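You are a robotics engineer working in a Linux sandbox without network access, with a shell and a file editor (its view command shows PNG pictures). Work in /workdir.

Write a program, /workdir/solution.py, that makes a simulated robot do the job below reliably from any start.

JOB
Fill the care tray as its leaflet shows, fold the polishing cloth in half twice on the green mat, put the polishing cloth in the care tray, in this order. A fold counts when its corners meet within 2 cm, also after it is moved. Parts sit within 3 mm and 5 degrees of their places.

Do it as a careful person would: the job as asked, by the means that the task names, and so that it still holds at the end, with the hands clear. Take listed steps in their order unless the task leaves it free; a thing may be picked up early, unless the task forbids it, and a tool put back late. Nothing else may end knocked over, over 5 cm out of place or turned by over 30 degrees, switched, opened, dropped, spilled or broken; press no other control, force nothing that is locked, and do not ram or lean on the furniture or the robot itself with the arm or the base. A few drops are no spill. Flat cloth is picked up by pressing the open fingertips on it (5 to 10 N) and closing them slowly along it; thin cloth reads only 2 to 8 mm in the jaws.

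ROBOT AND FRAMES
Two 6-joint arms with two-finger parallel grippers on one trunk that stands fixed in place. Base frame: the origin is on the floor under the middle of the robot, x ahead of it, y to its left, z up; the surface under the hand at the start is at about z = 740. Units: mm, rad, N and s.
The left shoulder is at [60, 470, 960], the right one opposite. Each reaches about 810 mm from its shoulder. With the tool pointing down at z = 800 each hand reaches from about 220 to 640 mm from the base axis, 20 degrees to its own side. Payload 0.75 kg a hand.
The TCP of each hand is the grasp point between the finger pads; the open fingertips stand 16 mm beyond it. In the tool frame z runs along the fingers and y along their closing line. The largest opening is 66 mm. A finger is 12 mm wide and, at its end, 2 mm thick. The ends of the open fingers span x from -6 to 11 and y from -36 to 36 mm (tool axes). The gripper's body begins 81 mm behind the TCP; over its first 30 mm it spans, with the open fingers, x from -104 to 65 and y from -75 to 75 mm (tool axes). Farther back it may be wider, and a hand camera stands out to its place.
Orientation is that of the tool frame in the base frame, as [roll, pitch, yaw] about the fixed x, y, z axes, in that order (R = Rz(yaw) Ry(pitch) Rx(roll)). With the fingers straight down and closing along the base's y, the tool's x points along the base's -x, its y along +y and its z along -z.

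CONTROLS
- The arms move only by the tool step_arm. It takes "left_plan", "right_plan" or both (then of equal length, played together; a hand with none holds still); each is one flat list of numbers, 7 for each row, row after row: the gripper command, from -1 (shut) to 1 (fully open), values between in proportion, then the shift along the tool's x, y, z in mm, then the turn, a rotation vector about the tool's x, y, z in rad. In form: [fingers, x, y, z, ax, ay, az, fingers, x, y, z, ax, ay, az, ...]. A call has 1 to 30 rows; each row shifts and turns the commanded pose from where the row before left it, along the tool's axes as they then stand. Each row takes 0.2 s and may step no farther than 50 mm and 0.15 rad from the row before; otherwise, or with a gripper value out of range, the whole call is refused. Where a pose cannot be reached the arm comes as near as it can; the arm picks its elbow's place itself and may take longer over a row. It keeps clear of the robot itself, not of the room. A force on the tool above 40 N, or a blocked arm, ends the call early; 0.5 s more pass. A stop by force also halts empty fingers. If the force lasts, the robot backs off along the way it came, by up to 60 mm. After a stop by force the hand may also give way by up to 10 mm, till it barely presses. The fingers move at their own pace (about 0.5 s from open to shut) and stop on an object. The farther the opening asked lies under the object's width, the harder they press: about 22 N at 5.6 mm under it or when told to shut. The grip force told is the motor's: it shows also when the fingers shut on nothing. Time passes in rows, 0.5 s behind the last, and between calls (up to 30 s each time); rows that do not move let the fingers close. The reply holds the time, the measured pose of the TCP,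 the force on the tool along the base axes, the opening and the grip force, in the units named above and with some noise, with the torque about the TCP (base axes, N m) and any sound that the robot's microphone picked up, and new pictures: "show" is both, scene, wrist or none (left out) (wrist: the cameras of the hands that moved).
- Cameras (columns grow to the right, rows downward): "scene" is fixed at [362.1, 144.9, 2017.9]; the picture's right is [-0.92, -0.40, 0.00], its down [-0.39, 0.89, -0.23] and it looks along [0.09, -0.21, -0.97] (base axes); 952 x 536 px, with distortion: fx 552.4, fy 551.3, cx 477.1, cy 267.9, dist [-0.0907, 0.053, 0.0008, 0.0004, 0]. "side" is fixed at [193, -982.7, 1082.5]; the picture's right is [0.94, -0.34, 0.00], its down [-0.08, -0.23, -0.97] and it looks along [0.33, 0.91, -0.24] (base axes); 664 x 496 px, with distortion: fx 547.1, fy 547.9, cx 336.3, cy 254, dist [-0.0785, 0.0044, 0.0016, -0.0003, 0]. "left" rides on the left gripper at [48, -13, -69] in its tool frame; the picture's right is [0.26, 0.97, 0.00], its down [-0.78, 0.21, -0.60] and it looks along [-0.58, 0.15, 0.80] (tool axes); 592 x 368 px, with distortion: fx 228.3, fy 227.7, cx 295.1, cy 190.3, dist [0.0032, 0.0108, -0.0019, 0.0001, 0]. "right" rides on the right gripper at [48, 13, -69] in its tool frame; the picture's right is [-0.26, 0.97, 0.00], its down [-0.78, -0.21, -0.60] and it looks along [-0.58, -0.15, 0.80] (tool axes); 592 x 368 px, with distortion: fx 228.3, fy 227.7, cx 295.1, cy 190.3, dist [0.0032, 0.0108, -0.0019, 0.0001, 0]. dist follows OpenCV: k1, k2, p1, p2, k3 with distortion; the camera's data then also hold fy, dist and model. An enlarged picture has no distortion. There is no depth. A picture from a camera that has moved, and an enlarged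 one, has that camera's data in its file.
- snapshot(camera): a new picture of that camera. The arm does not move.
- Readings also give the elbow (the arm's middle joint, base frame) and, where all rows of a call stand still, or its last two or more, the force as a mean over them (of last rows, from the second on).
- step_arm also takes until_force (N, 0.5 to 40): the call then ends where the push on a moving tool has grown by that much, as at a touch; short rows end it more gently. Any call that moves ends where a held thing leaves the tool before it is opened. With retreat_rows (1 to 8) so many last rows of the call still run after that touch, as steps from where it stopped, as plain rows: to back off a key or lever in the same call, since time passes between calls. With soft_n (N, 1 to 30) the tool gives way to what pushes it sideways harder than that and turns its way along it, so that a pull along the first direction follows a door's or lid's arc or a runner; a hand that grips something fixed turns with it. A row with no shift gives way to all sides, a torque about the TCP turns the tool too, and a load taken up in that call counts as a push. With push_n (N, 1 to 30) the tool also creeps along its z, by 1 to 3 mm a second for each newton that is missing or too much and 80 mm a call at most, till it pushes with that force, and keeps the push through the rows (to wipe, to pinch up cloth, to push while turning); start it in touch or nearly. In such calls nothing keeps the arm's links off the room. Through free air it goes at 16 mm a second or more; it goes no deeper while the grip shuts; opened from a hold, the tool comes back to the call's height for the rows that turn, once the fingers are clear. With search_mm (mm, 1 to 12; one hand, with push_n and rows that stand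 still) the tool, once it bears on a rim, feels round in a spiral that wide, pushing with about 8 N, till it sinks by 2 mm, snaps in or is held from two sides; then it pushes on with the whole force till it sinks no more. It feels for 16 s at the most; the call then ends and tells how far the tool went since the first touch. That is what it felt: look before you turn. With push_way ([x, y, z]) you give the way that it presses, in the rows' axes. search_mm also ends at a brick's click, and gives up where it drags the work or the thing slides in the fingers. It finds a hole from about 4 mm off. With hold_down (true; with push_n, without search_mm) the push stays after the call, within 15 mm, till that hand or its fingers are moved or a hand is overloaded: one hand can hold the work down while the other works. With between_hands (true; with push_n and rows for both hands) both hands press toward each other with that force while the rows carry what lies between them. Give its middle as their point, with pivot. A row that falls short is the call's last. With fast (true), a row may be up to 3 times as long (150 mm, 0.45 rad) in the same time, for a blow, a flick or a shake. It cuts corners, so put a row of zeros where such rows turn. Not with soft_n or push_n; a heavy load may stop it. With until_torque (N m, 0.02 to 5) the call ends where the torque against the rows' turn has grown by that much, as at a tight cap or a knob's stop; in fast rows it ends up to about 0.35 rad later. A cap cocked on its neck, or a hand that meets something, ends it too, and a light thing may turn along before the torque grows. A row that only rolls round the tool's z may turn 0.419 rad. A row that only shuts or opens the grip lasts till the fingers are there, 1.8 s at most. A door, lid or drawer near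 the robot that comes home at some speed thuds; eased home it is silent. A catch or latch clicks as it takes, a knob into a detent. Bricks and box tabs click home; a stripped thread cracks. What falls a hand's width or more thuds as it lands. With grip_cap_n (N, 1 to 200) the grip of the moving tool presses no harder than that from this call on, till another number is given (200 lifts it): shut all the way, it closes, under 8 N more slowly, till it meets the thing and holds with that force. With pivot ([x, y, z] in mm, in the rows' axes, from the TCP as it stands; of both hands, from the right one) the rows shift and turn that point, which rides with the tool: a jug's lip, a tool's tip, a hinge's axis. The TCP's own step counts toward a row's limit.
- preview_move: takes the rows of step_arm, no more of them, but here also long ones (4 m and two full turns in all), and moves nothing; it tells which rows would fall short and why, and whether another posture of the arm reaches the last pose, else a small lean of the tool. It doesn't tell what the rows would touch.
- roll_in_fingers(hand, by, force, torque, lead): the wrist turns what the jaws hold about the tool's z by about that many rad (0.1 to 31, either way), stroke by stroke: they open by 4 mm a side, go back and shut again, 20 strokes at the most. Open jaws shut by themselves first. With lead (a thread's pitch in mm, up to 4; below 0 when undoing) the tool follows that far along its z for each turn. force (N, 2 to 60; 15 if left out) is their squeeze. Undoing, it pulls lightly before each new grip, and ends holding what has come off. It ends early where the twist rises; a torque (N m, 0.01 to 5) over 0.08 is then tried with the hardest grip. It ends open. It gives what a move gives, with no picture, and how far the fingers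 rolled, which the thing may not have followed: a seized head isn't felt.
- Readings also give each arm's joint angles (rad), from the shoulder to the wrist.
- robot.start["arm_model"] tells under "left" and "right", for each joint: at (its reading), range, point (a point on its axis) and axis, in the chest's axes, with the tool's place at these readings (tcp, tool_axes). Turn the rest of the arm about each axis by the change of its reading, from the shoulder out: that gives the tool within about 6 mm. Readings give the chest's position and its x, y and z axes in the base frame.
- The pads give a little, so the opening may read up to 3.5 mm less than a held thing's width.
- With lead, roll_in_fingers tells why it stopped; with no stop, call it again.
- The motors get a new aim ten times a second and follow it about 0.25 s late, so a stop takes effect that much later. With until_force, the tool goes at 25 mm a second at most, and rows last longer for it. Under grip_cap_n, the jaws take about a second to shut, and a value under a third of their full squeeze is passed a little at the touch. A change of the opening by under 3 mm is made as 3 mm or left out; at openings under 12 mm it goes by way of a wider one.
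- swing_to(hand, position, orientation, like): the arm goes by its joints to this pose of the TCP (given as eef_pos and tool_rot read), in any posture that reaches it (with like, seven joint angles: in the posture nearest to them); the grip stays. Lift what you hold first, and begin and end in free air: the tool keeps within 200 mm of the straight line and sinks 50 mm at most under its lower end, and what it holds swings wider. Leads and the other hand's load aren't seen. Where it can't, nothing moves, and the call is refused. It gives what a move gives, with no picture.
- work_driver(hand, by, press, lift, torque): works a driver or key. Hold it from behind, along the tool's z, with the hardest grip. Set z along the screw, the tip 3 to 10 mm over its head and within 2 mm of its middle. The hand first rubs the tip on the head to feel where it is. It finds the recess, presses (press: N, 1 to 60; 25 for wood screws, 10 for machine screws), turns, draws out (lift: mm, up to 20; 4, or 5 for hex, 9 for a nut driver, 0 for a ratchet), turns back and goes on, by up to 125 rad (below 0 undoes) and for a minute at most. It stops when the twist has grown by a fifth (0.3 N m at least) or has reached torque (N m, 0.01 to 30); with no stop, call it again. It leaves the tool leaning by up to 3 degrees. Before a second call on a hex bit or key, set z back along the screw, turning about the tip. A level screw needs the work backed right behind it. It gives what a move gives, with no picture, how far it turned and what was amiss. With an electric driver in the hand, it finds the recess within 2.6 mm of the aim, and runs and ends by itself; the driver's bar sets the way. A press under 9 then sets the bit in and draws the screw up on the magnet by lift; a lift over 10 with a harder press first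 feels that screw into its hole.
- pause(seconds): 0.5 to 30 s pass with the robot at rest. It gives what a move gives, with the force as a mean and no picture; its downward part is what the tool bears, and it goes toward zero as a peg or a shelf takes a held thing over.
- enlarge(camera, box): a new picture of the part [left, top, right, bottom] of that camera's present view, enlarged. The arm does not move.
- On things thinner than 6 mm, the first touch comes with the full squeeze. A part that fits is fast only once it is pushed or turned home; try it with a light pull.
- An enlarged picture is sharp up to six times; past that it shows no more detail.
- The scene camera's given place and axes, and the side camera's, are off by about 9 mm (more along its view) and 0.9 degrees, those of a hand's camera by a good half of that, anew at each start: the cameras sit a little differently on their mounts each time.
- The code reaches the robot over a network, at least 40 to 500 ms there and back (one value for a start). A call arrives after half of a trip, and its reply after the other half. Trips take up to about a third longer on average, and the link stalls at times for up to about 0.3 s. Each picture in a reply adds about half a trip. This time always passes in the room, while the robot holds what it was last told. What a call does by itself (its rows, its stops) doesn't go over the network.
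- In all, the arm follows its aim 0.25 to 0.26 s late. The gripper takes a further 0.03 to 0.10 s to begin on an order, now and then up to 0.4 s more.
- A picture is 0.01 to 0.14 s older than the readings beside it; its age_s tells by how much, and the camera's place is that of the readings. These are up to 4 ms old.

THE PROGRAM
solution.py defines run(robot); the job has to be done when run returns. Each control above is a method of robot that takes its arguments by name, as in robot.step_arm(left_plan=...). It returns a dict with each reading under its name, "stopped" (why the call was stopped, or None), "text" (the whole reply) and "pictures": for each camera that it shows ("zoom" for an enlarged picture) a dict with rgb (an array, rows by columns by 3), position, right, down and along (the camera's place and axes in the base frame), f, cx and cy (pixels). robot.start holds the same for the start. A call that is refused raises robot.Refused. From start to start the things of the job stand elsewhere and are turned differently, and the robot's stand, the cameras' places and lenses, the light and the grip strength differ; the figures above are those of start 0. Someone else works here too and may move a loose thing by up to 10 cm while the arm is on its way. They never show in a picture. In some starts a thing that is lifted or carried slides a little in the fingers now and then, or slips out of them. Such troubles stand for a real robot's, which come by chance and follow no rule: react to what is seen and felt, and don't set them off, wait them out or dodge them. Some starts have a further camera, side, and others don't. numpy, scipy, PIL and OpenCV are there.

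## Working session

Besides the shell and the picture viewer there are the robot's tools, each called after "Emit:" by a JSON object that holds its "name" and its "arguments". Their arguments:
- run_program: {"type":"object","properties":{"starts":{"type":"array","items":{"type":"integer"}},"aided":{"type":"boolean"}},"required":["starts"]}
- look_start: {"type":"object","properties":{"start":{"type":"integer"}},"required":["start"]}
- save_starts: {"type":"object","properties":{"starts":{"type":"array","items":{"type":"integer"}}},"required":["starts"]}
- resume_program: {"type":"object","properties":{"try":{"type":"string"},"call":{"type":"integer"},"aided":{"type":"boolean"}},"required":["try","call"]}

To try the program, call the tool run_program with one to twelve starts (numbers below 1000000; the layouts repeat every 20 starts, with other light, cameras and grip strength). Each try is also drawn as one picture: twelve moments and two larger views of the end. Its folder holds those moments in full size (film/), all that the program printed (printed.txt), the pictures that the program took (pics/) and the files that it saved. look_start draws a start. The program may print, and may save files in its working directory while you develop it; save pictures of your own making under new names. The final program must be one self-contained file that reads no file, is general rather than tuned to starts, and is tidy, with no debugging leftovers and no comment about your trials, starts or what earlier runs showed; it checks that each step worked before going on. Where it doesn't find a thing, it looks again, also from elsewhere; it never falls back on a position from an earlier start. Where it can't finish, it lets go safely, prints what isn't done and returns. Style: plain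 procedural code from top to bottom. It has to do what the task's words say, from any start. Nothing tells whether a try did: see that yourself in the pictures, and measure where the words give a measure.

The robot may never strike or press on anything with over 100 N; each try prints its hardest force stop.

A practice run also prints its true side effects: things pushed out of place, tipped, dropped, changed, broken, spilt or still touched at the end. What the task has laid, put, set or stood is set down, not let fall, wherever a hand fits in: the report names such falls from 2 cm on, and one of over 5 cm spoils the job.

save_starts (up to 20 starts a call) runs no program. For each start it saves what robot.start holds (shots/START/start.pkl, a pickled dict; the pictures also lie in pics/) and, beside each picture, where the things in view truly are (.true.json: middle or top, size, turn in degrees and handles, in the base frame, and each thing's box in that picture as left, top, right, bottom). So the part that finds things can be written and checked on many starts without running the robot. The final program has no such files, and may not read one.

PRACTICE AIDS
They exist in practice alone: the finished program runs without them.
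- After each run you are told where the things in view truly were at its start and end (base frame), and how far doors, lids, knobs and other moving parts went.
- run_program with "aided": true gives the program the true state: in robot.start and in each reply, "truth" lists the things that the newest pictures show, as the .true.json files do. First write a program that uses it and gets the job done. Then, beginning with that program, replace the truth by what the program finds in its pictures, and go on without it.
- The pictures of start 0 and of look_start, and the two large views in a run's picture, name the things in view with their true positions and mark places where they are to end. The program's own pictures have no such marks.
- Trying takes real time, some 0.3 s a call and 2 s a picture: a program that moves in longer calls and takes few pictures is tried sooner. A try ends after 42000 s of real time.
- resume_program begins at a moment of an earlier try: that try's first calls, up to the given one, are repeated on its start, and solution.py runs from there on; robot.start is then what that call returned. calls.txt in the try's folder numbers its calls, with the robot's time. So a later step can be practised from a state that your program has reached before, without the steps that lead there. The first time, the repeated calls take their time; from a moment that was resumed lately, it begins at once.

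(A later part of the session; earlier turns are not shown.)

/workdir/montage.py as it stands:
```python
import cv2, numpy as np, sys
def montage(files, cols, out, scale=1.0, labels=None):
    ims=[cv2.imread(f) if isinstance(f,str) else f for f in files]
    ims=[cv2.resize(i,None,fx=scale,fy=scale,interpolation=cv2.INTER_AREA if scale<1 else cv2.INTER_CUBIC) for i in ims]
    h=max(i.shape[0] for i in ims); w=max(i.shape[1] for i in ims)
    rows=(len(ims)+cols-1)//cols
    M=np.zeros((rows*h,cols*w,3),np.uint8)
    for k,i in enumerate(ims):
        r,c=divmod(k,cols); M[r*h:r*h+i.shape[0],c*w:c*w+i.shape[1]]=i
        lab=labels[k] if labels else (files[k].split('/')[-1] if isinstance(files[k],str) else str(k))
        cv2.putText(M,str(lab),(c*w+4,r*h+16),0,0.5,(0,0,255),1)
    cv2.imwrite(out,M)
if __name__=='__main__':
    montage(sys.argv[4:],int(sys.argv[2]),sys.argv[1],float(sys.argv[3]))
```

Emit:
{"name": "run_program", "arguments": {"starts": [460,465,481,482,483,487,488,493], "aided": true}}

```text
start 460: the program ran to its end; ended at 823 s after 393 calls; force stops 0; side effects: none; picture: runs/105_start460/film.png
truly, at the start (base frame, mm): polish tin middle [408.0, 77.0, 759.0], turned 51.0 degrees; oil bottle middle [417.0, 250.0, 784.0], turned 156.0 degrees; wax brush middle [477.0, 109.0, 781.0], turned 90.0 degrees; beech touch up pen middle [550.0, 120.0, 792.0], turned -90.0 degrees; white touch up pen middle [550.0, 200.0, 792.0], turned -90.0 degrees; beech filler stick middle [453.0, 163.0, 770.0], turned -42.0 degrees; white filler stick middle [630.0, 123.0, 770.0], turned 21.0 degrees; polishing cloth middle [532.0, -113.0, 744.0], its own corners [[380.0, 14.0, 743.0], [397.0, -263.0, 743.0], [683.0, -231.0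, 743.0], [668.0, 24.0, 743.0]], 94% lying open; green mat top [520.0, -115.0, 742.0], turned -90.0 degrees; care tray top [576.0, -420.0, 744.0], turned -90.0 degrees; care tray middle [520.0, -420.0, 755.0], turned -90.0 degrees
truly, at the end (base frame, mm): polish tin middle [397.0, -355.0, 764.0], turned 38.0 degrees; oil bottle middle [445.0, -400.0, 790.0], turned 100.0 degrees; wax brush middle [382.0, -415.0, 787.0], turned 52.0 degrees; beech touch up pen middle [450.0, -456.0, 794.0], turned -131.0 degrees; white touch up pen middle [538.0, 138.0, 771.0], turned -7.0 degrees; beech filler stick middle [453.0, 163.0, 770.0], turned -42.0 degrees; white filler stick middle [630.0, 123.0, 770.0], turned 21.0 degrees; polishing cloth middle [532.0, -113.0, 744.0], its own corners [[383.0, 23.0, 743.0], [397.0, -263.0, 743.0], [683.0, -231.0, 743.0], [668.0, 24.0, 743.0]], 94% lying open; green mat top [520.0, -115.0, 742.0], turned -90.0 degrees; care tray top [576.0, -420.0, 744.0], turned -90.0 degrees; riser side middle [415.0, -730.0, 780.0], turned 90.0 degrees; riser divider middle [485.0, -730.0, 780.0], turned 90.0 degrees; care tray middle [520.0, -420.0, 755.0], turned -90.0 degrees; riser side middle [555.0, -730.0, 780.0], turned 90.0 degrees
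Trying again: the oil bottle slipped out of the left hand.
Trying again: the white pen slipped out of the left hand.
Trying again: the white pen seems to be out of reach.
Trying again: the white pen seems to be out of reach.
Trying again: the white pen seems to be out of reach.
Trying again: the white pen seems to be out of reach.
Trying again: the white pen seems to be out of reach.
Trying again: the white pen is not where it was.
Trying again: the white pen is not where it was.
Stopped: a step failed 8 times. Not done: putting the white pen in the tray, putting the beech stick in the tray, putting the white stick in the tray, checking the filled tray, folding the cloth once, folding it a second time, squaring its corners, putting it in the tray.
cpu 147.8

start 465: the program ran to its end; ended at 555 s after 279 calls; force stops 0; side effects: none; picture: runs/105_start465/film.png
truly, at the start (base frame, mm): polish tin middle [612.0, 318.0, 758.0], turned -7.0 degrees; oil bottle middle [294.0, 393.0, 784.0], turned -30.0 degrees; wax brush middle [376.0, 254.0, 781.0], turned -67.0 degrees; beech touch up pen middle [450.0, 220.0, 792.0], turned -90.0 degrees; white touch up pen middle [450.0, 300.0, 792.0], turned -90.0 degrees; beech filler stick middle [528.0, 281.0, 770.0], turned -44.0 degrees; white filler stick middle [427.0, 367.0, 770.0], turned -178.0 degrees; polishing cloth middle [425.0, -5.0, 744.0], its own corners [[283.0, 133.0, 743.0], [280.0, -144.0, 743.0], [566.0, -134.0, 743.0], [571.0, 121.0, 743.0]], 93% lying open; green mat top [420.0, -15.0, 742.0], turned -90.0 degrees; care tray top [476.0, -320.0, 744.0], turned -90.0 degrees; care tray middle [420.0, -320.0, 755.0], turned -90.0 degrees
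truly, at the end (base frame, mm): polish tin middle [296.0, -256.0, 764.0], turned -65.0 degrees; oil bottle middle [344.0, -302.0, 790.0], turned -158.0 degrees; wax brush middle [281.0, -317.0, 787.0], turned -151.0 degrees; beech touch up pen middle [349.0, -357.0, 794.0], turned -144.0 degrees; white touch up pen middle [349.0, -402.0, 794.0], turned -110.0 degrees; beech filler stick middle [294.0, -358.0, 776.0], turned -90.0 degrees; white filler stick middle [294.0, -401.0, 776.0], turned 89.0 degrees; polishing cloth middle [423.0, -11.0, 745.0], its own corners [[271.0, 82.0, 743.0], [280.0, -143.0, 743.0], [566.0, -134.0, 743.0], [556.0, 129.0, 743.0]], 87% lying open; green mat top [420.0, -15.0, 742.0], turned -90.0 degrees; care tray top [475.0, -321.0, 744.0], turned -90.0 degrees; riser side middle [315.0, -630.0, 780.0], turned 90.0 degrees; riser divider middle [385.0, -630.0, 780.0], turned 90.0 degrees; riser side middle [455.0, -630.0, 780.0], turned 90.0 degrees; small drawer box middle [520.0, 580.0, 762.0], turned -90.0 degrees; care tray middle [419.0, -321.0, 755.0], turned -90.0 degrees; riser back middle [615.0, -710.0, 780.0], turned -90.0 degrees
Trying again: the oil bottle slipped out of the left hand.
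Trying again: the oil bottle is not where it was.
The parts and the folded cloth are in the tray.
cpu 31.3

start 481: the program ran to its end; ended at 697 s after 368 calls; force stops 0; side effects: none; picture: runs/105_start481/film.png
truly, at the start (base frame, mm): polish tin middle [390.0, 226.0, 758.0], turned -56.0 degrees; oil bottle middle [627.0, 172.0, 784.0], turned 140.0 degrees; wax brush middle [643.0, 236.0, 781.0], turned -105.0 degrees; beech touch up pen middle [500.0, 170.0, 792.0], turned -90.0 degrees; white touch up pen middle [500.0, 250.0, 792.0], turned -90.0 degrees; beech filler stick middle [301.0, 187.0, 770.0], turned 121.0 degrees; white filler stick middle [412.0, 150.0, 770.0], turned -106.0 degrees; polishing cloth middle [482.0, -29.0, 744.0], its own corners [[330.0, 98.0, 743.0], [348.0, -179.0, 743.0], [633.0, -147.0, 743.0], [618.0, 108.0, 743.0]], 94% lying open; green mat top [470.0, -65.0, 742.0], turned -90.0 degrees; care tray top [526.0, -370.0, 744.0], turned -90.0 degrees; care tray middle [470.0, -370.0, 755.0], turned -90.0 degrees; small drawer box middle [570.0, 530.0, 762.0], turned -90.0 degrees
truly, at the end (base frame, mm): polish tin middle [347.0, -305.0, 764.0], turned -102.0 degrees; oil bottle middle [394.0, -350.0, 790.0], turned 69.0 degrees; wax brush middle [330.0, -365.0, 787.0], turned 148.0 degrees; beech touch up pen middle [397.0, -406.0, 794.0], turned -128.0 degrees; white touch up pen middle [397.0, -451.0, 794.0], turned -123.0 degrees; beech filler stick middle [343.0, -406.0, 776.0], turned 92.0 degrees; white filler stick middle [343.0, -449.0, 776.0], turned 88.0 degrees; polishing cloth middle [482.0, -30.0, 744.0], its own corners [[330.0, 99.0, 743.0], [348.0, -180.0,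 743.0], [633.0, -147.0, 743.0], [618.0, 108.0, 743.0]], 94% lying open; green mat top [470.0, -65.0, 742.0], turned -90.0 degrees; care tray top [524.0, -371.0, 744.0], turned -90.0 degrees; riser side middle [365.0, -680.0, 780.0], turned 90.0 degrees; riser divider middle [435.0, -680.0, 780.0], turned 90.0 degrees; riser side middle [505.0, -680.0, 780.0], turned 90.0 degrees; care tray middle [468.0, -370.0, 755.0], turned -90.0 degrees; small drawer box middle [570.0, 530.0, 762.0], turned -90.0 degrees
Trying again: the polish tin slipped out of the left hand.
Trying again: the polish tin slipped out of the left hand.
Trying again: the wax brush slipped out of the right hand.
Trying again: the white stick slipped out of the right hand.
Trying again: the white stick slipped out of the right hand.
The parts and the folded cloth are in the tray.
cpu 54.1

start 482: the program ran to its end; ended at 720 s after 362 calls; force stops 0; side effects: none; picture: runs/105_start482/film.png
truly, at the start (base frame, mm): polish tin middle [659.0, 257.0, 758.0], turned -84.0 degrees; oil bottle middle [431.0, 317.0, 784.0], turned -110.0 degrees; wax brush middle [576.0, 201.0, 781.0], turned 81.0 degrees; beech touch up pen middle [500.0, 220.0, 792.0], turned -90.0 degrees; white touch up pen middle [500.0, 300.0, 792.0], turned -90.0 degrees; beech filler stick middle [585.0, 294.0, 770.0], turned -67.0 degrees; white filler stick middle [360.0, 213.0, 770.0], turned 85.0 degrees; polishing cloth middle [479.0, -26.0, 745.0], its own corners [[321.0, 93.0, 743.0], [353.0, -183.0, 743.0], [636.0, -136.0, 743.0], [608.0, 118.0, 743.0]], 94% lying open; green mat top [470.0, -15.0, 742.0], turned -90.0 degrees; care tray top [526.0, -320.0, 744.0], turned -90.0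 degrees; small drawer box middle [570.0, 580.0, 762.0], turned -90.0 degrees; care tray middle [470.0, -320.0, 755.0], turned -90.0 degrees
truly, at the end (base frame, mm): polish tin middle [347.0, -255.0, 764.0], turned -113.0 degrees; oil bottle middle [396.0, -301.0, 790.0], turned 172.0 degrees; wax brush middle [332.0, -316.0, 787.0], turned -127.0 degrees; beech touch up pen middle [399.0, -356.0, 794.0], turned -106.0 degrees; white touch up pen middle [399.0, -401.0, 794.0], turned -167.0 degrees; beech filler stick middle [345.0, -356.0, 776.0], turned -90.0 degrees; white filler stick middle [345.0, -401.0, 776.0], turned 89.0 degrees; polishing cloth middle [479.0, -26.0, 744.0], its own corners [[328.0, 99.0, 743.0], [353.0, -184.0, 743.0], [636.0, -136.0, 743.0], [608.0, 118.0, 743.0]], 94% lying open; green mat top [470.0, -15.0, 742.0], turned -90.0 degrees; care tray top [526.0, -320.0, 744.0], turned -90.0 degrees; riser side middle [365.0, -630.0, 780.0], turned 90.0 degrees; riser divider middle [435.0, -630.0, 780.0], turned 90.0 degrees; riser side middle [505.0, -630.0, 780.0], turned 90.0 degrees; care tray middle [470.0, -320.0, 755.0], turned -90.0 degrees; small drawer box middle [570.0, 580.0, 762.0], turned -90.0 degrees
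Trying again: the polish tin slipped out of the right hand.
Trying again: the polish tin slipped out of the right hand.
Trying again: the wax brush slipped out of the right hand.
Trying again: the wax brush slipped out of the right hand.
Trying again: the beech pen slipped out of the left hand.
Trying again: the white pen slipped out of the left hand.
Trying again: the white pen had to be turned round.
The parts and the folded cloth are in the tray.
cpu 46.2

start 483: the program ran to its end; ended at 763 s after 351 calls; force stops 0; side effects: none; picture: runs/105_start483/film.png
truly, at the start (base frame, mm): polish tin middle [368.0, 330.0, 758.0], turned -145.0 degrees; oil bottle middle [591.0, 291.0, 784.0], turned 178.0 degrees; wax brush middle [396.0, 414.0, 781.0], turned 82.0 degrees; beech touch up pen middle [500.0, 270.0, 792.0], turned -90.0 degrees; white touch up pen middle [500.0, 350.0, 792.0], turned -90.0 degrees; beech filler stick middle [426.0, 256.0, 770.0], turned -60.0 degrees; white filler stick middle [314.0, 255.0, 770.0], turned 44.0 degrees; polishing cloth middle [479.0, 44.0, 744.0], its own corners [[339.0, 185.0, 743.0], [331.0, -93.0, 743.0], [618.0, -88.0, 743.0], [627.0, 168.0, 743.0]], 94% lying open; green mat top [470.0, 35.0, 742.0], turned -90.0 degrees; care tray top [526.0, -270.0, 744.0], turned -90.0 degrees; care tray middle [470.0, -270.0, 755.0], turned -90.0 degrees
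truly, at the end (base frame, mm): polish tin middle [347.0, -203.0, 764.0], turned 166.0 degrees; oil bottle middle [395.0, -249.0, 790.0], turned 110.0 degrees; wax brush middle [333.0, -266.0, 787.0], turned -7.0 degrees; beech touch up pen middle [376.0, -222.0, 770.0], turned 158.0 degrees; white touch up pen middle [500.0, 350.0, 792.0], turned -90.0 degrees; beech filler stick middle [426.0, 256.0, 770.0], turned -60.0 degrees; white filler stick middle [314.0, 255.0, 770.0], turned 44.0 degrees; polishing cloth middle [478.0, 44.0, 744.0], its own corners [[341.0, 190.0, 743.0], [332.0, -94.0, 743.0], [618.0, -88.0, 743.0], [625.0, 169.0, 743.0]], 94% lying open; green mat top [470.0, 35.0, 742.0], turned -90.0 degrees; care tray top [526.0, -270.0, 744.0], turned -90.0 degrees; riser side middle [365.0, -580.0, 780.0], turned 90.0 degrees; riser divider middle [435.0, -580.0, 780.0], turned 90.0 degrees; riser side middle [505.0, -580.0, 780.0], turned 90.0 degrees; small drawer box middle [570.0, 630.0, 762.0], turned -90.0 degrees; care tray middle [470.0, -270.0, 755.0], turned -90.0 degrees
Trying again: the polish tin slipped out of the right hand.
Trying again: the beech pen slipped out of the left hand.
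Trying again: the beech pen slipped out of the right hand.
Trying again: the beech pen is not where it was.
Trying again: the beech pen is not where it was.
Trying again: the beech pen seems to be out of reach.
Trying again: the beech pen seems to be out of reach.
Trying again: the beech pen seems to be out of reach.
Trying again: the beech pen seems to be out of reach.
Stopped: a step failed 8 times. Not done: putting the beech pen in the tray, putting the white pen in the tray, putting the beech stick in the tray, putting the white stick in the tray, checking the filled tray, folding the cloth once, folding it a second time, squaring its corners, putting it in the tray.
cpu 129.7

start 487: the program ran to its end; ended at 700 s after 279 calls; force stops 0; side effects: none; picture: runs/105_start487/film.png
truly, at the start (base frame, mm): polish tin middle [297.0, 352.0, 758.0], turned -122.0 degrees; oil bottle middle [494.0, 353.0, 784.0], turned -66.0 degrees; wax brush middle [674.0, 273.0, 781.0], turned -173.0 degrees; beech touch up pen middle [450.0, 270.0, 792.0], turned -90.0 degrees; white touch up pen middle [450.0, 350.0, 792.0], turned -90.0 degrees; beech filler stick middle [375.0, 408.0, 770.0], turned 78.0 degrees; white filler stick middle [296.0, 229.0, 770.0], turned 102.0 degrees; polishing cloth middle [425.0, 51.0, 744.0], its own corners [[266.0, 169.0, 743.0], [299.0, -107.0, 743.0], [582.0, -59.0, 743.0], [553.0, 196.0, 743.0]], 94% lying open; green mat top [420.0, 35.0, 742.0], turned -90.0 degrees; care tray top [476.0, -270.0, 744.0], turned -90.0 degrees; care tray middle [420.0, -270.0, 755.0], turned -90.0 degrees; small drawer box middle [520.0, 630.0, 762.0], turned -90.0 degrees
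truly, at the end (base frame, mm): polish tin middle [406.0, 333.0, 765.0], turned -104.0 degrees; oil bottle middle [494.0, 353.0, 784.0], turned -66.0 degrees; wax brush middle [674.0, 273.0, 781.0], turned -173.0 degrees; beech touch up pen middle [450.0, 270.0, 792.0], turned -90.0 degrees; white touch up pen middle [450.0, 350.0, 792.0], turned -90.0 degrees; beech filler stick middle [375.0, 408.0, 770.0], turned 78.0 degrees; white filler stick middle [293.0, 233.0, 770.0], turned 88.0 degrees; polishing cloth middle [425.0, 51.0, 744.0], its own corners [[266.0, 169.0, 743.0], [299.0, -107.0, 743.0], [582.0, -59.0, 743.0], [553.0, 196.0, 743.0]], 94% lying open; green mat top [420.0, 35.0, 742.0], turned -90.0 degrees; care tray top [476.0, -270.0, 744.0], turned -90.0 degrees; riser side middle [315.0, -580.0, 780.0], turned 90.0 degrees; riser divider middle [385.0, -580.0, 780.0], turned 90.0 degrees; riser side middle [455.0, -580.0, 780.0], turned 90.0 degrees; small drawer box middle [520.0, 630.0, 762.0], turned -90.0 degrees; care tray middle [420.0, -270.0, 755.0], turned -90.0 degrees; riser back middle [615.0, -660.0, 780.0], turned -90.0 degrees
Trying again: the polish tin slipped out of the left hand.
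Trying again: the polish tin is not where it was.
Trying again: the polish tin is not where it was.
Trying again: the polish tin is not where it was.
Trying again: the polish tin is not where it was.
Trying again: the polish tin is not where it was.
Trying again: the polish tin is not where it was.
Trying again: the polish tin is not where it was.
Stopped: a step failed 8 times. Not done: putting the polish tin in the tray, putting the wax brush in the tray, putting the oil bottle in the tray, putting the beech pen in the tray, putting the white pen in the tray, putting the beech stick in the tray, putting the white stick in the tray, checking the filled tray, folding the cloth once, folding it a second time, squaring its corners, putting it in the tray.
cpu 174.9

start 488: the program ran to its end; ended at 732 s after 330 calls; force stops 0; side effects: none; picture: runs/105_start488/film.png
truly, at the start (base frame, mm): polish tin middle [384.0, 371.0, 758.0], turned 94.0 degrees; oil bottle middle [541.0, 319.0, 784.0], turned -16.0 degrees; wax brush middle [461.0, 475.0, 781.0], turned 172.0 degrees; beech touch up pen middle [500.0, 320.0, 792.0], turned -90.0 degrees; white touch up pen middle [500.0, 400.0, 792.0], turned -90.0 degrees; beech filler stick middle [667.0, 292.0, 770.0], turned 77.0 degrees; white filler stick middle [645.0, 460.0, 770.0], turned -85.0 degrees; polishing cloth middle [481.0, 89.0, 744.0], its own corners [[327.0, 214.0, 743.0], [349.0, -63.0, 743.0], [634.0, -27.0, 743.0], [615.0, 228.0, 743.0]], 94% lying open; green mat top [470.0, 85.0, 742.0], turned -90.0 degrees; care tray top [526.0, -220.0, 744.0], turned -90.0 degrees; care tray middle [470.0, -220.0, 755.0], turned -90.0 degrees
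truly, at the end (base frame, mm): polish tin middle [347.0, -155.0, 764.0], turned 31.0 degrees; oil bottle middle [396.0, -199.0, 790.0], turned -101.0 degrees; wax brush middle [331.0, -217.0, 787.0], turned 77.0 degrees; beech touch up pen middle [400.0, -256.0, 794.0], turned -101.0 degrees; white touch up pen middle [399.0, -300.0, 794.0], turned -109.0 degrees; beech filler stick middle [344.0, -257.0, 776.0], turned 90.0 degrees; white filler stick middle [345.0, -300.0, 776.0], turned -91.0 degrees; polishing cloth middle [481.0, 89.0, 744.0], its own corners [[328.0, 217.0, 743.0], [349.0, -63.0, 743.0], [634.0, -27.0, 743.0], [615.0, 228.0, 743.0]], 94% lying open; green mat top [470.0, 85.0, 742.0], turned -90.0 degrees; care tray top [526.0, -220.0, 744.0], turned -90.0 degrees; riser side middle [365.0, -530.0, 780.0], turned 90.0 degrees; riser divider middle [435.0, -530.0, 780.0], turned 90.0 degrees; riser side middle [505.0, -530.0, 780.0], turned 90.0 degrees; small drawer box middle [570.0, 680.0, 762.0], turned -90.0 degrees
Trying again: the wax brush slipped out of the right hand.
Trying again: the oil bottle slipped out of the right hand.
Trying again: the beech pen slipped out of the left hand.
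Trying again: the white pen slipped out of the left hand.
Trying again: the white pen slipped out of the left hand.
Trying again: the beech stick slipped out of the left hand.
The parts and the folded cloth are in the tray.
cpu 40.8

start 493: the program ran to its end; ended at 727 s after 355 calls; force stops 0; side effects: none; picture: runs/105_start493/film.png
truly, at the start (base frame, mm): polish tin middle [644.0, 268.0, 758.0], turned -165.0 degrees; oil bottle middle [691.0, 182.0, 784.0], turned -3.0 degrees; wax brush middle [467.0, 283.0, 781.0], turned -112.0 degrees; beech touch up pen middle [550.0, 220.0, 792.0], turned -90.0 degrees; white touch up pen middle [550.0, 300.0, 792.0], turned -90.0 degrees; beech filler stick middle [400.0, 352.0, 770.0], turned -49.0 degrees; white filler stick middle [613.0, 350.0, 770.0], turned -53.0 degrees; polishing cloth middle [528.0, -30.0, 744.0], its own corners [[375.0, 96.0, 743.0], [394.0, -181.0, 743.0], [679.0, -148.0, 743.0], [664.0, 108.0, 743.0]], 94% lying open; green mat top [520.0, -15.0, 742.0], turned -90.0 degrees; care tray top [576.0, -320.0, 744.0], turned -90.0 degrees; care tray middle [520.0, -320.0, 755.0], turned -90.0 degrees
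truly, at the end (base frame, mm): polish tin middle [398.0, -255.0, 764.0], turned -150.0 degrees; oil bottle middle [447.0, -301.0, 790.0], turned -61.0 degrees; wax brush middle [382.0, -316.0, 787.0], turned -90.0 degrees; beech touch up pen middle [450.0, -356.0, 794.0], turned -124.0 degrees; white touch up pen middle [449.0, -400.0, 794.0], turned -132.0 degrees; beech filler stick middle [396.0, -357.0, 776.0], turned -89.0 degrees; white filler stick middle [395.0, -401.0, 776.0], turned -90.0 degrees; polishing cloth middle [528.0, -29.0, 744.0], its own corners [[377.0, 103.0, 743.0], [394.0, -179.0, 743.0], [679.0, -148.0, 743.0], [664.0, 108.0, 743.0]], 94% lying open; green mat top [520.0, -15.0, 742.0], turned -90.0 degrees; care tray top [576.0, -320.0, 744.0], turned -90.0 degrees; riser side middle [415.0, -630.0, 780.0], turned 90.0 degrees; riser divider middle [485.0, -630.0, 780.0], turned 90.0 degrees; riser side middle [555.0, -630.0, 780.0], turned 90.0 degrees; care tray middle [520.0, -320.0, 755.0], turned -90.0 degrees; small drawer box middle [620.0, 580.0, 762.0], turned -90.0 degrees
Trying again: the wax brush slipped out of the left hand.
Trying again: the white pen slipped out of the right hand.
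Trying again: the beech stick slipped out of the left hand.
Trying again: the beech stick slipped out of the left hand.
Trying again: the left hand did not get the beech stick.
Trying again: the left hand did not get the beech stick.
Trying again: the left hand did not get the beech stick.
Trying again: the white stick slipped out of the left hand.
The parts and the folded cloth are in the tray.
cpu 44.2
```

```bash
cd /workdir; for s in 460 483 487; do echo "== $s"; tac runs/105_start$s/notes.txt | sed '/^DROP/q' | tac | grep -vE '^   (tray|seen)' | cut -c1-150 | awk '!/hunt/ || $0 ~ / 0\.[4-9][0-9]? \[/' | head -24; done
```

```text
== 460
DROP white pen left row 4 [479. 123. 782.] 195
SETBACK the white pen slipped out of the left hand 196
   hunt white pen [462.24 104.01 740.03] 0.41 [ -0.     0.     1.   622.04 102.49 740.05]
   hunt white pen [430.05 303.16 740.05] 0.47 [ -1.    -0.    -0.   591.95 349.6  748.54]
   hunt white pen [708.67  21.79 740.05] 0.41 [ -0.     0.     1.   622.18 102.73 740.05]
   hunt white pen [710.04 301.79 740.05] 0.42 [ -1.     0.    -0.   795.25 350.2  748.55]
   hunt white pen [ 427.29 -256.83  740.05] 0.49 [  -1.     -0.     -0.    568.31 -332.14  752.55]
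   hunt white pen [ 707.29 -258.21  740.05] 0.49 [   0.15    0.99   -0.    770.09 -260.25  748.57]
   hunt white pen [ 425.92 -536.83  740.05] 0.5 [  -1.      0.01   -0.    567.02 -513.94  752.55]
   hunt white pen [ 705.91 -538.2   740.05] 0.43 [   1.      0.     -0.    563.63 -514.    752.55]
   hunt right white pen [ 567.02 -513.94  752.55] 0.46 [   1.      0.      0.    555.2  -515.17  752.57]
SETBACK the white pen seems to be out of reach 225
   hunt white pen [ 567.02 -513.94  752.55] 0.48 [   0.02    1.      0.    478.08 -420.25  752.56]
   hunt white pen [ 705.92 -538.22  740.06] 0.43 [   1.      0.     -0.    563.25 -514.02  752.56]
   hunt white pen [ 425.92 -536.84  740.06] 0.47 [   0.     -1.      0.    478.18 -424.89  752.56]
   hunt white pen [ 707.3  -258.23  740.06] 0.43 [   0.2     0.98   -0.    766.57 -262.45  748.57]
   hunt white pen [ 427.31 -256.85  740.06] 0.48 [  -1.     -0.     -0.    568.25 -332.14  752.57]
   hunt white pen [708.68  21.77 740.06] 0.4 [ -0.     0.     1.   620.25 100.44 740.05]
   hunt white pen [710.07 301.76 740.06] 0.41 [ -1.     0.     0.   795.22 350.2  748.57]
   hunt white pen [430.07 303.15 740.06] 0.47 [ -1.    -0.    -0.   591.98 349.41 748.55]
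   hunt right white pen [ 567.02 -513.94  752.55] 0.46 [   1.      0.      0.    556.4  -514.84  752.58]
SETBACK the white pen seems to be out of reach 252
   hunt white pen [ 568.25 -332.14  752.57] 0.48 [   0.02    1.      0.    478.14 -420.35  752.57]
   hunt white pen [ 707.32 -258.25  740.08] 0.48 [   0.15    0.99   -0.    770.01 -260.63  748.6 ]
== 483
DROP beech pen right row 12 [ 388. -247.  852.] 184
SETBACK the beech pen slipped out of the right hand 185
   hunt beech pen [ 398.03 -274.89  739.62] 0.42 [   0.31    0.95    0.    334.36 -325.79  770.13]
   hunt beech pen [ 373.92 -385.41  739.63] 0.54 [   0.     -0.      1.    363.1  -244.43  761.62]
   hunt beech pen [ 375.27 -105.41  739.63] 0.48 [   0.     -0.      1.    363.19 -243.65  761.63]
   hunt beech pen [656.62 173.24 739.63] 0.43 [  0.    -0.     1.   718.51  66.46 739.63]
   hunt beech pen [377.97 454.58 739.63] 0.48 [  0.     0.     1.   486.93 326.11 739.63]
   hunt right beech pen [ 398.03 -274.89  739.62] 0.57 [  -0.31   -0.95    0.    384.6  -175.4   770.13]
   hunt right beech pen [ 373.92 -385.41  739.63] 0.44 [   0.32    0.95    0.    335.4  -324.26  770.14]
   hunt right beech pen [ 375.27 -105.41  739.63] 0.61 [   0.34    0.94    0.    333.03 -322.29  770.12]
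beech pen right moved [-3.43 -4.83  0.4 ] 0.34 lean 12.0 yaw 14.0 spare 258 room 9.8
SETBACK the beech pen is not where it was 215
   hunt beech pen [ 363.1  -244.43  761.62] 0.43 [   0.32    0.95    0.    334.   -325.4   770.14]
   hunt beech pen [ 373.9  -385.44  739.64] 0.45 [   0.32    0.95    0.    334.11 -325.38  770.14]
   hunt beech pen [656.61 173.2  739.64] 0.43 [  0.    -0.     1.   718.42  66.23 739.64]
   hunt beech pen [377.98 454.55 739.64] 0.49 [  0.     0.     1.   486.96 326.03 739.64]
   hunt left beech pen [486.96 326.03 739.64] 0.51 [  0.     0.     1.   414.05 269.7  739.65]
   hunt right beech pen [ 375.26 -105.44  739.64] 0.6 [  -0.45   -0.89    0.    394.72 -181.28  769.65]
   hunt right beech pen [ 373.9  -385.44  739.64] 0.41 [   0.49    0.87    0.    321.18 -318.4   770.16]
   hunt right beech pen [ 655.25 -106.8   739.64] 0.45 [  -0.26    0.97    0.    653.01 -268.73  748.14]
beech pen left moved [-2.57 -8.83  0.16] 0.48 lean 12.0 yaw 60.0 spare 161 room 14.6
SETBACK the beech pen is not where it was 245
   hunt beech pen [656.61 173.16 739.65] 0.43 [  0.    -0.     1.   718.12  66.19 739.65]
   hunt beech pen [ 375.24 -105.47  739.65] 0.41 [   0.     -0.      1.    322.32 -177.19  761.65]
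== 487
DROP polish tin left row 10 [324. 135. 821.] 59
SETBACK the polish tin slipped out of the left hand 60
   hunt polish tin [322.57 106.46 739.23] 0.45 [  1.    -0.01  -0.   252.36 180.82 768.33]
   hunt polish tin [337.38 173.92 739.23] 0.43 [  1.    -0.01   0.   252.23 180.53 768.33]
   hunt left polish tin [322.57 106.46 739.23] 0.6 [ -0.    -1.    -0.   276.71 213.57 768.38]
   hunt left polish tin [337.38 173.92 739.23] 0.48 [  0.01  -1.    -0.   276.6  214.86 768.39]
   hunt right polish tin [ 335.34 -106.08  739.23] 0.46 [   0.01    1.      0.    275.08 -147.25  768.36]
   hunt left polish tin [617.37 171.89 739.23] 0.45 [  0.01  -1.     0.   563.43 212.81 768.34]
polish tin left moved [ 8.36  2.99 -0.56] 0.2 lean 20.0 yaw -180.0 spare 280 room 3.2
SETBACK the polish tin is not where it was 92
   hunt right polish tin [ 249.44 -118.9   768.34] 0.41 [   0.04    1.      0.    268.4  -147.72  768.33]
   hunt left polish tin [252.36 180.82 768.33] 0.44 [  0.04  -1.     0.   270.92 217.49 768.33]
   hunt left polish tin [337.33 173.92 739.24] 0.49 [  0.    -1.    -0.   276.82 214.88 768.36]
   hunt right polish tin [ 335.3  -106.07  739.24] 0.47 [   1.      0.01    0.    390.75 -128.28  768.34]
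polish tin right moved [-7.1   3.56 -0.79] 0.12 lean 26.0 yaw -1.0 spare 137 room 6.0
SETBACK the polish tin is not where it was 124
   hunt right polish tin [ 249.44 -118.9   768.34] 0.4 [  -0.11    0.99   -0.    342.66 -157.27  768.33]
   hunt right polish tin [ 335.27 -106.08  739.24] 0.47 [   1.      0.04    0.    380.12 -128.43  768.35]
   hunt left polish tin [337.29 173.91 739.24] 0.48 [ -0.01  -1.    -0.   276.96 215.54 768.38]
polish tin left moved [-0.09  0.73 -0.86] 0.34 lean 12.0 yaw -2.0 spare 257 room 9.9
SETBACK the polish tin is not where it was 155
   hunt right polish tin [ 562.2  -145.14  768.36] 0.44 [   0.99    0.17    0.    406.22 -130.17  768.37]
   hunt left polish tin [337.26 173.9  739.25] 0.49 [  0.01  -1.    -0.   276.49 214.83 768.38]
polish tin right moved [ 1.74 -6.05 -0.75] 0.25 lean 30.0 yaw -269.0 spare 44 room 23.0
```

```bash
cd /workdir && cat d54.py; for s in 460 483 487; do grep -E "DROP|SETBACK" runs/105_start$s/notes.txt | tail -9 | awk '{printf "%s ", $NF}'; echo; done
```

```text
import pickle,sys,cv2,numpy as np
from montage import montage
L=pickle.load(open(f'runs/{sys.argv[1]}/log.pkl','rb')); ims=[]
a,b=int(sys.argv[2]),int(sys.argv[3])
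for k in range(a,b+1):
    n,kw,r=L[k]
    for c,p in r['pictures'].items():
        im=cv2.resize(cv2.imdecode(p['png'],1),(420,260),interpolation=cv2.INTER_AREA); cv2.putText(im,f"call {k} {kw.get('camera')}",(30,14),0,.5,(0,0,255),1); ims.append(im)
    if len(sys.argv)>4 and n=='step_arm': print(k,[round(x) for x in r['right_eef_pos']],r['right_force'],r['right_finger_gap'],(r['stopped'] or '')[:60], r['text'][r['text'].find('sound'):][:60] if 'sound' in r['text'] else '')
montage(ims,3,'v/a.png')
195 196 225 252 279 306 333 362 393 
160 184 185 215 245 274 301 325 352 
59 60 92 124 155 186 217 248 279 
```

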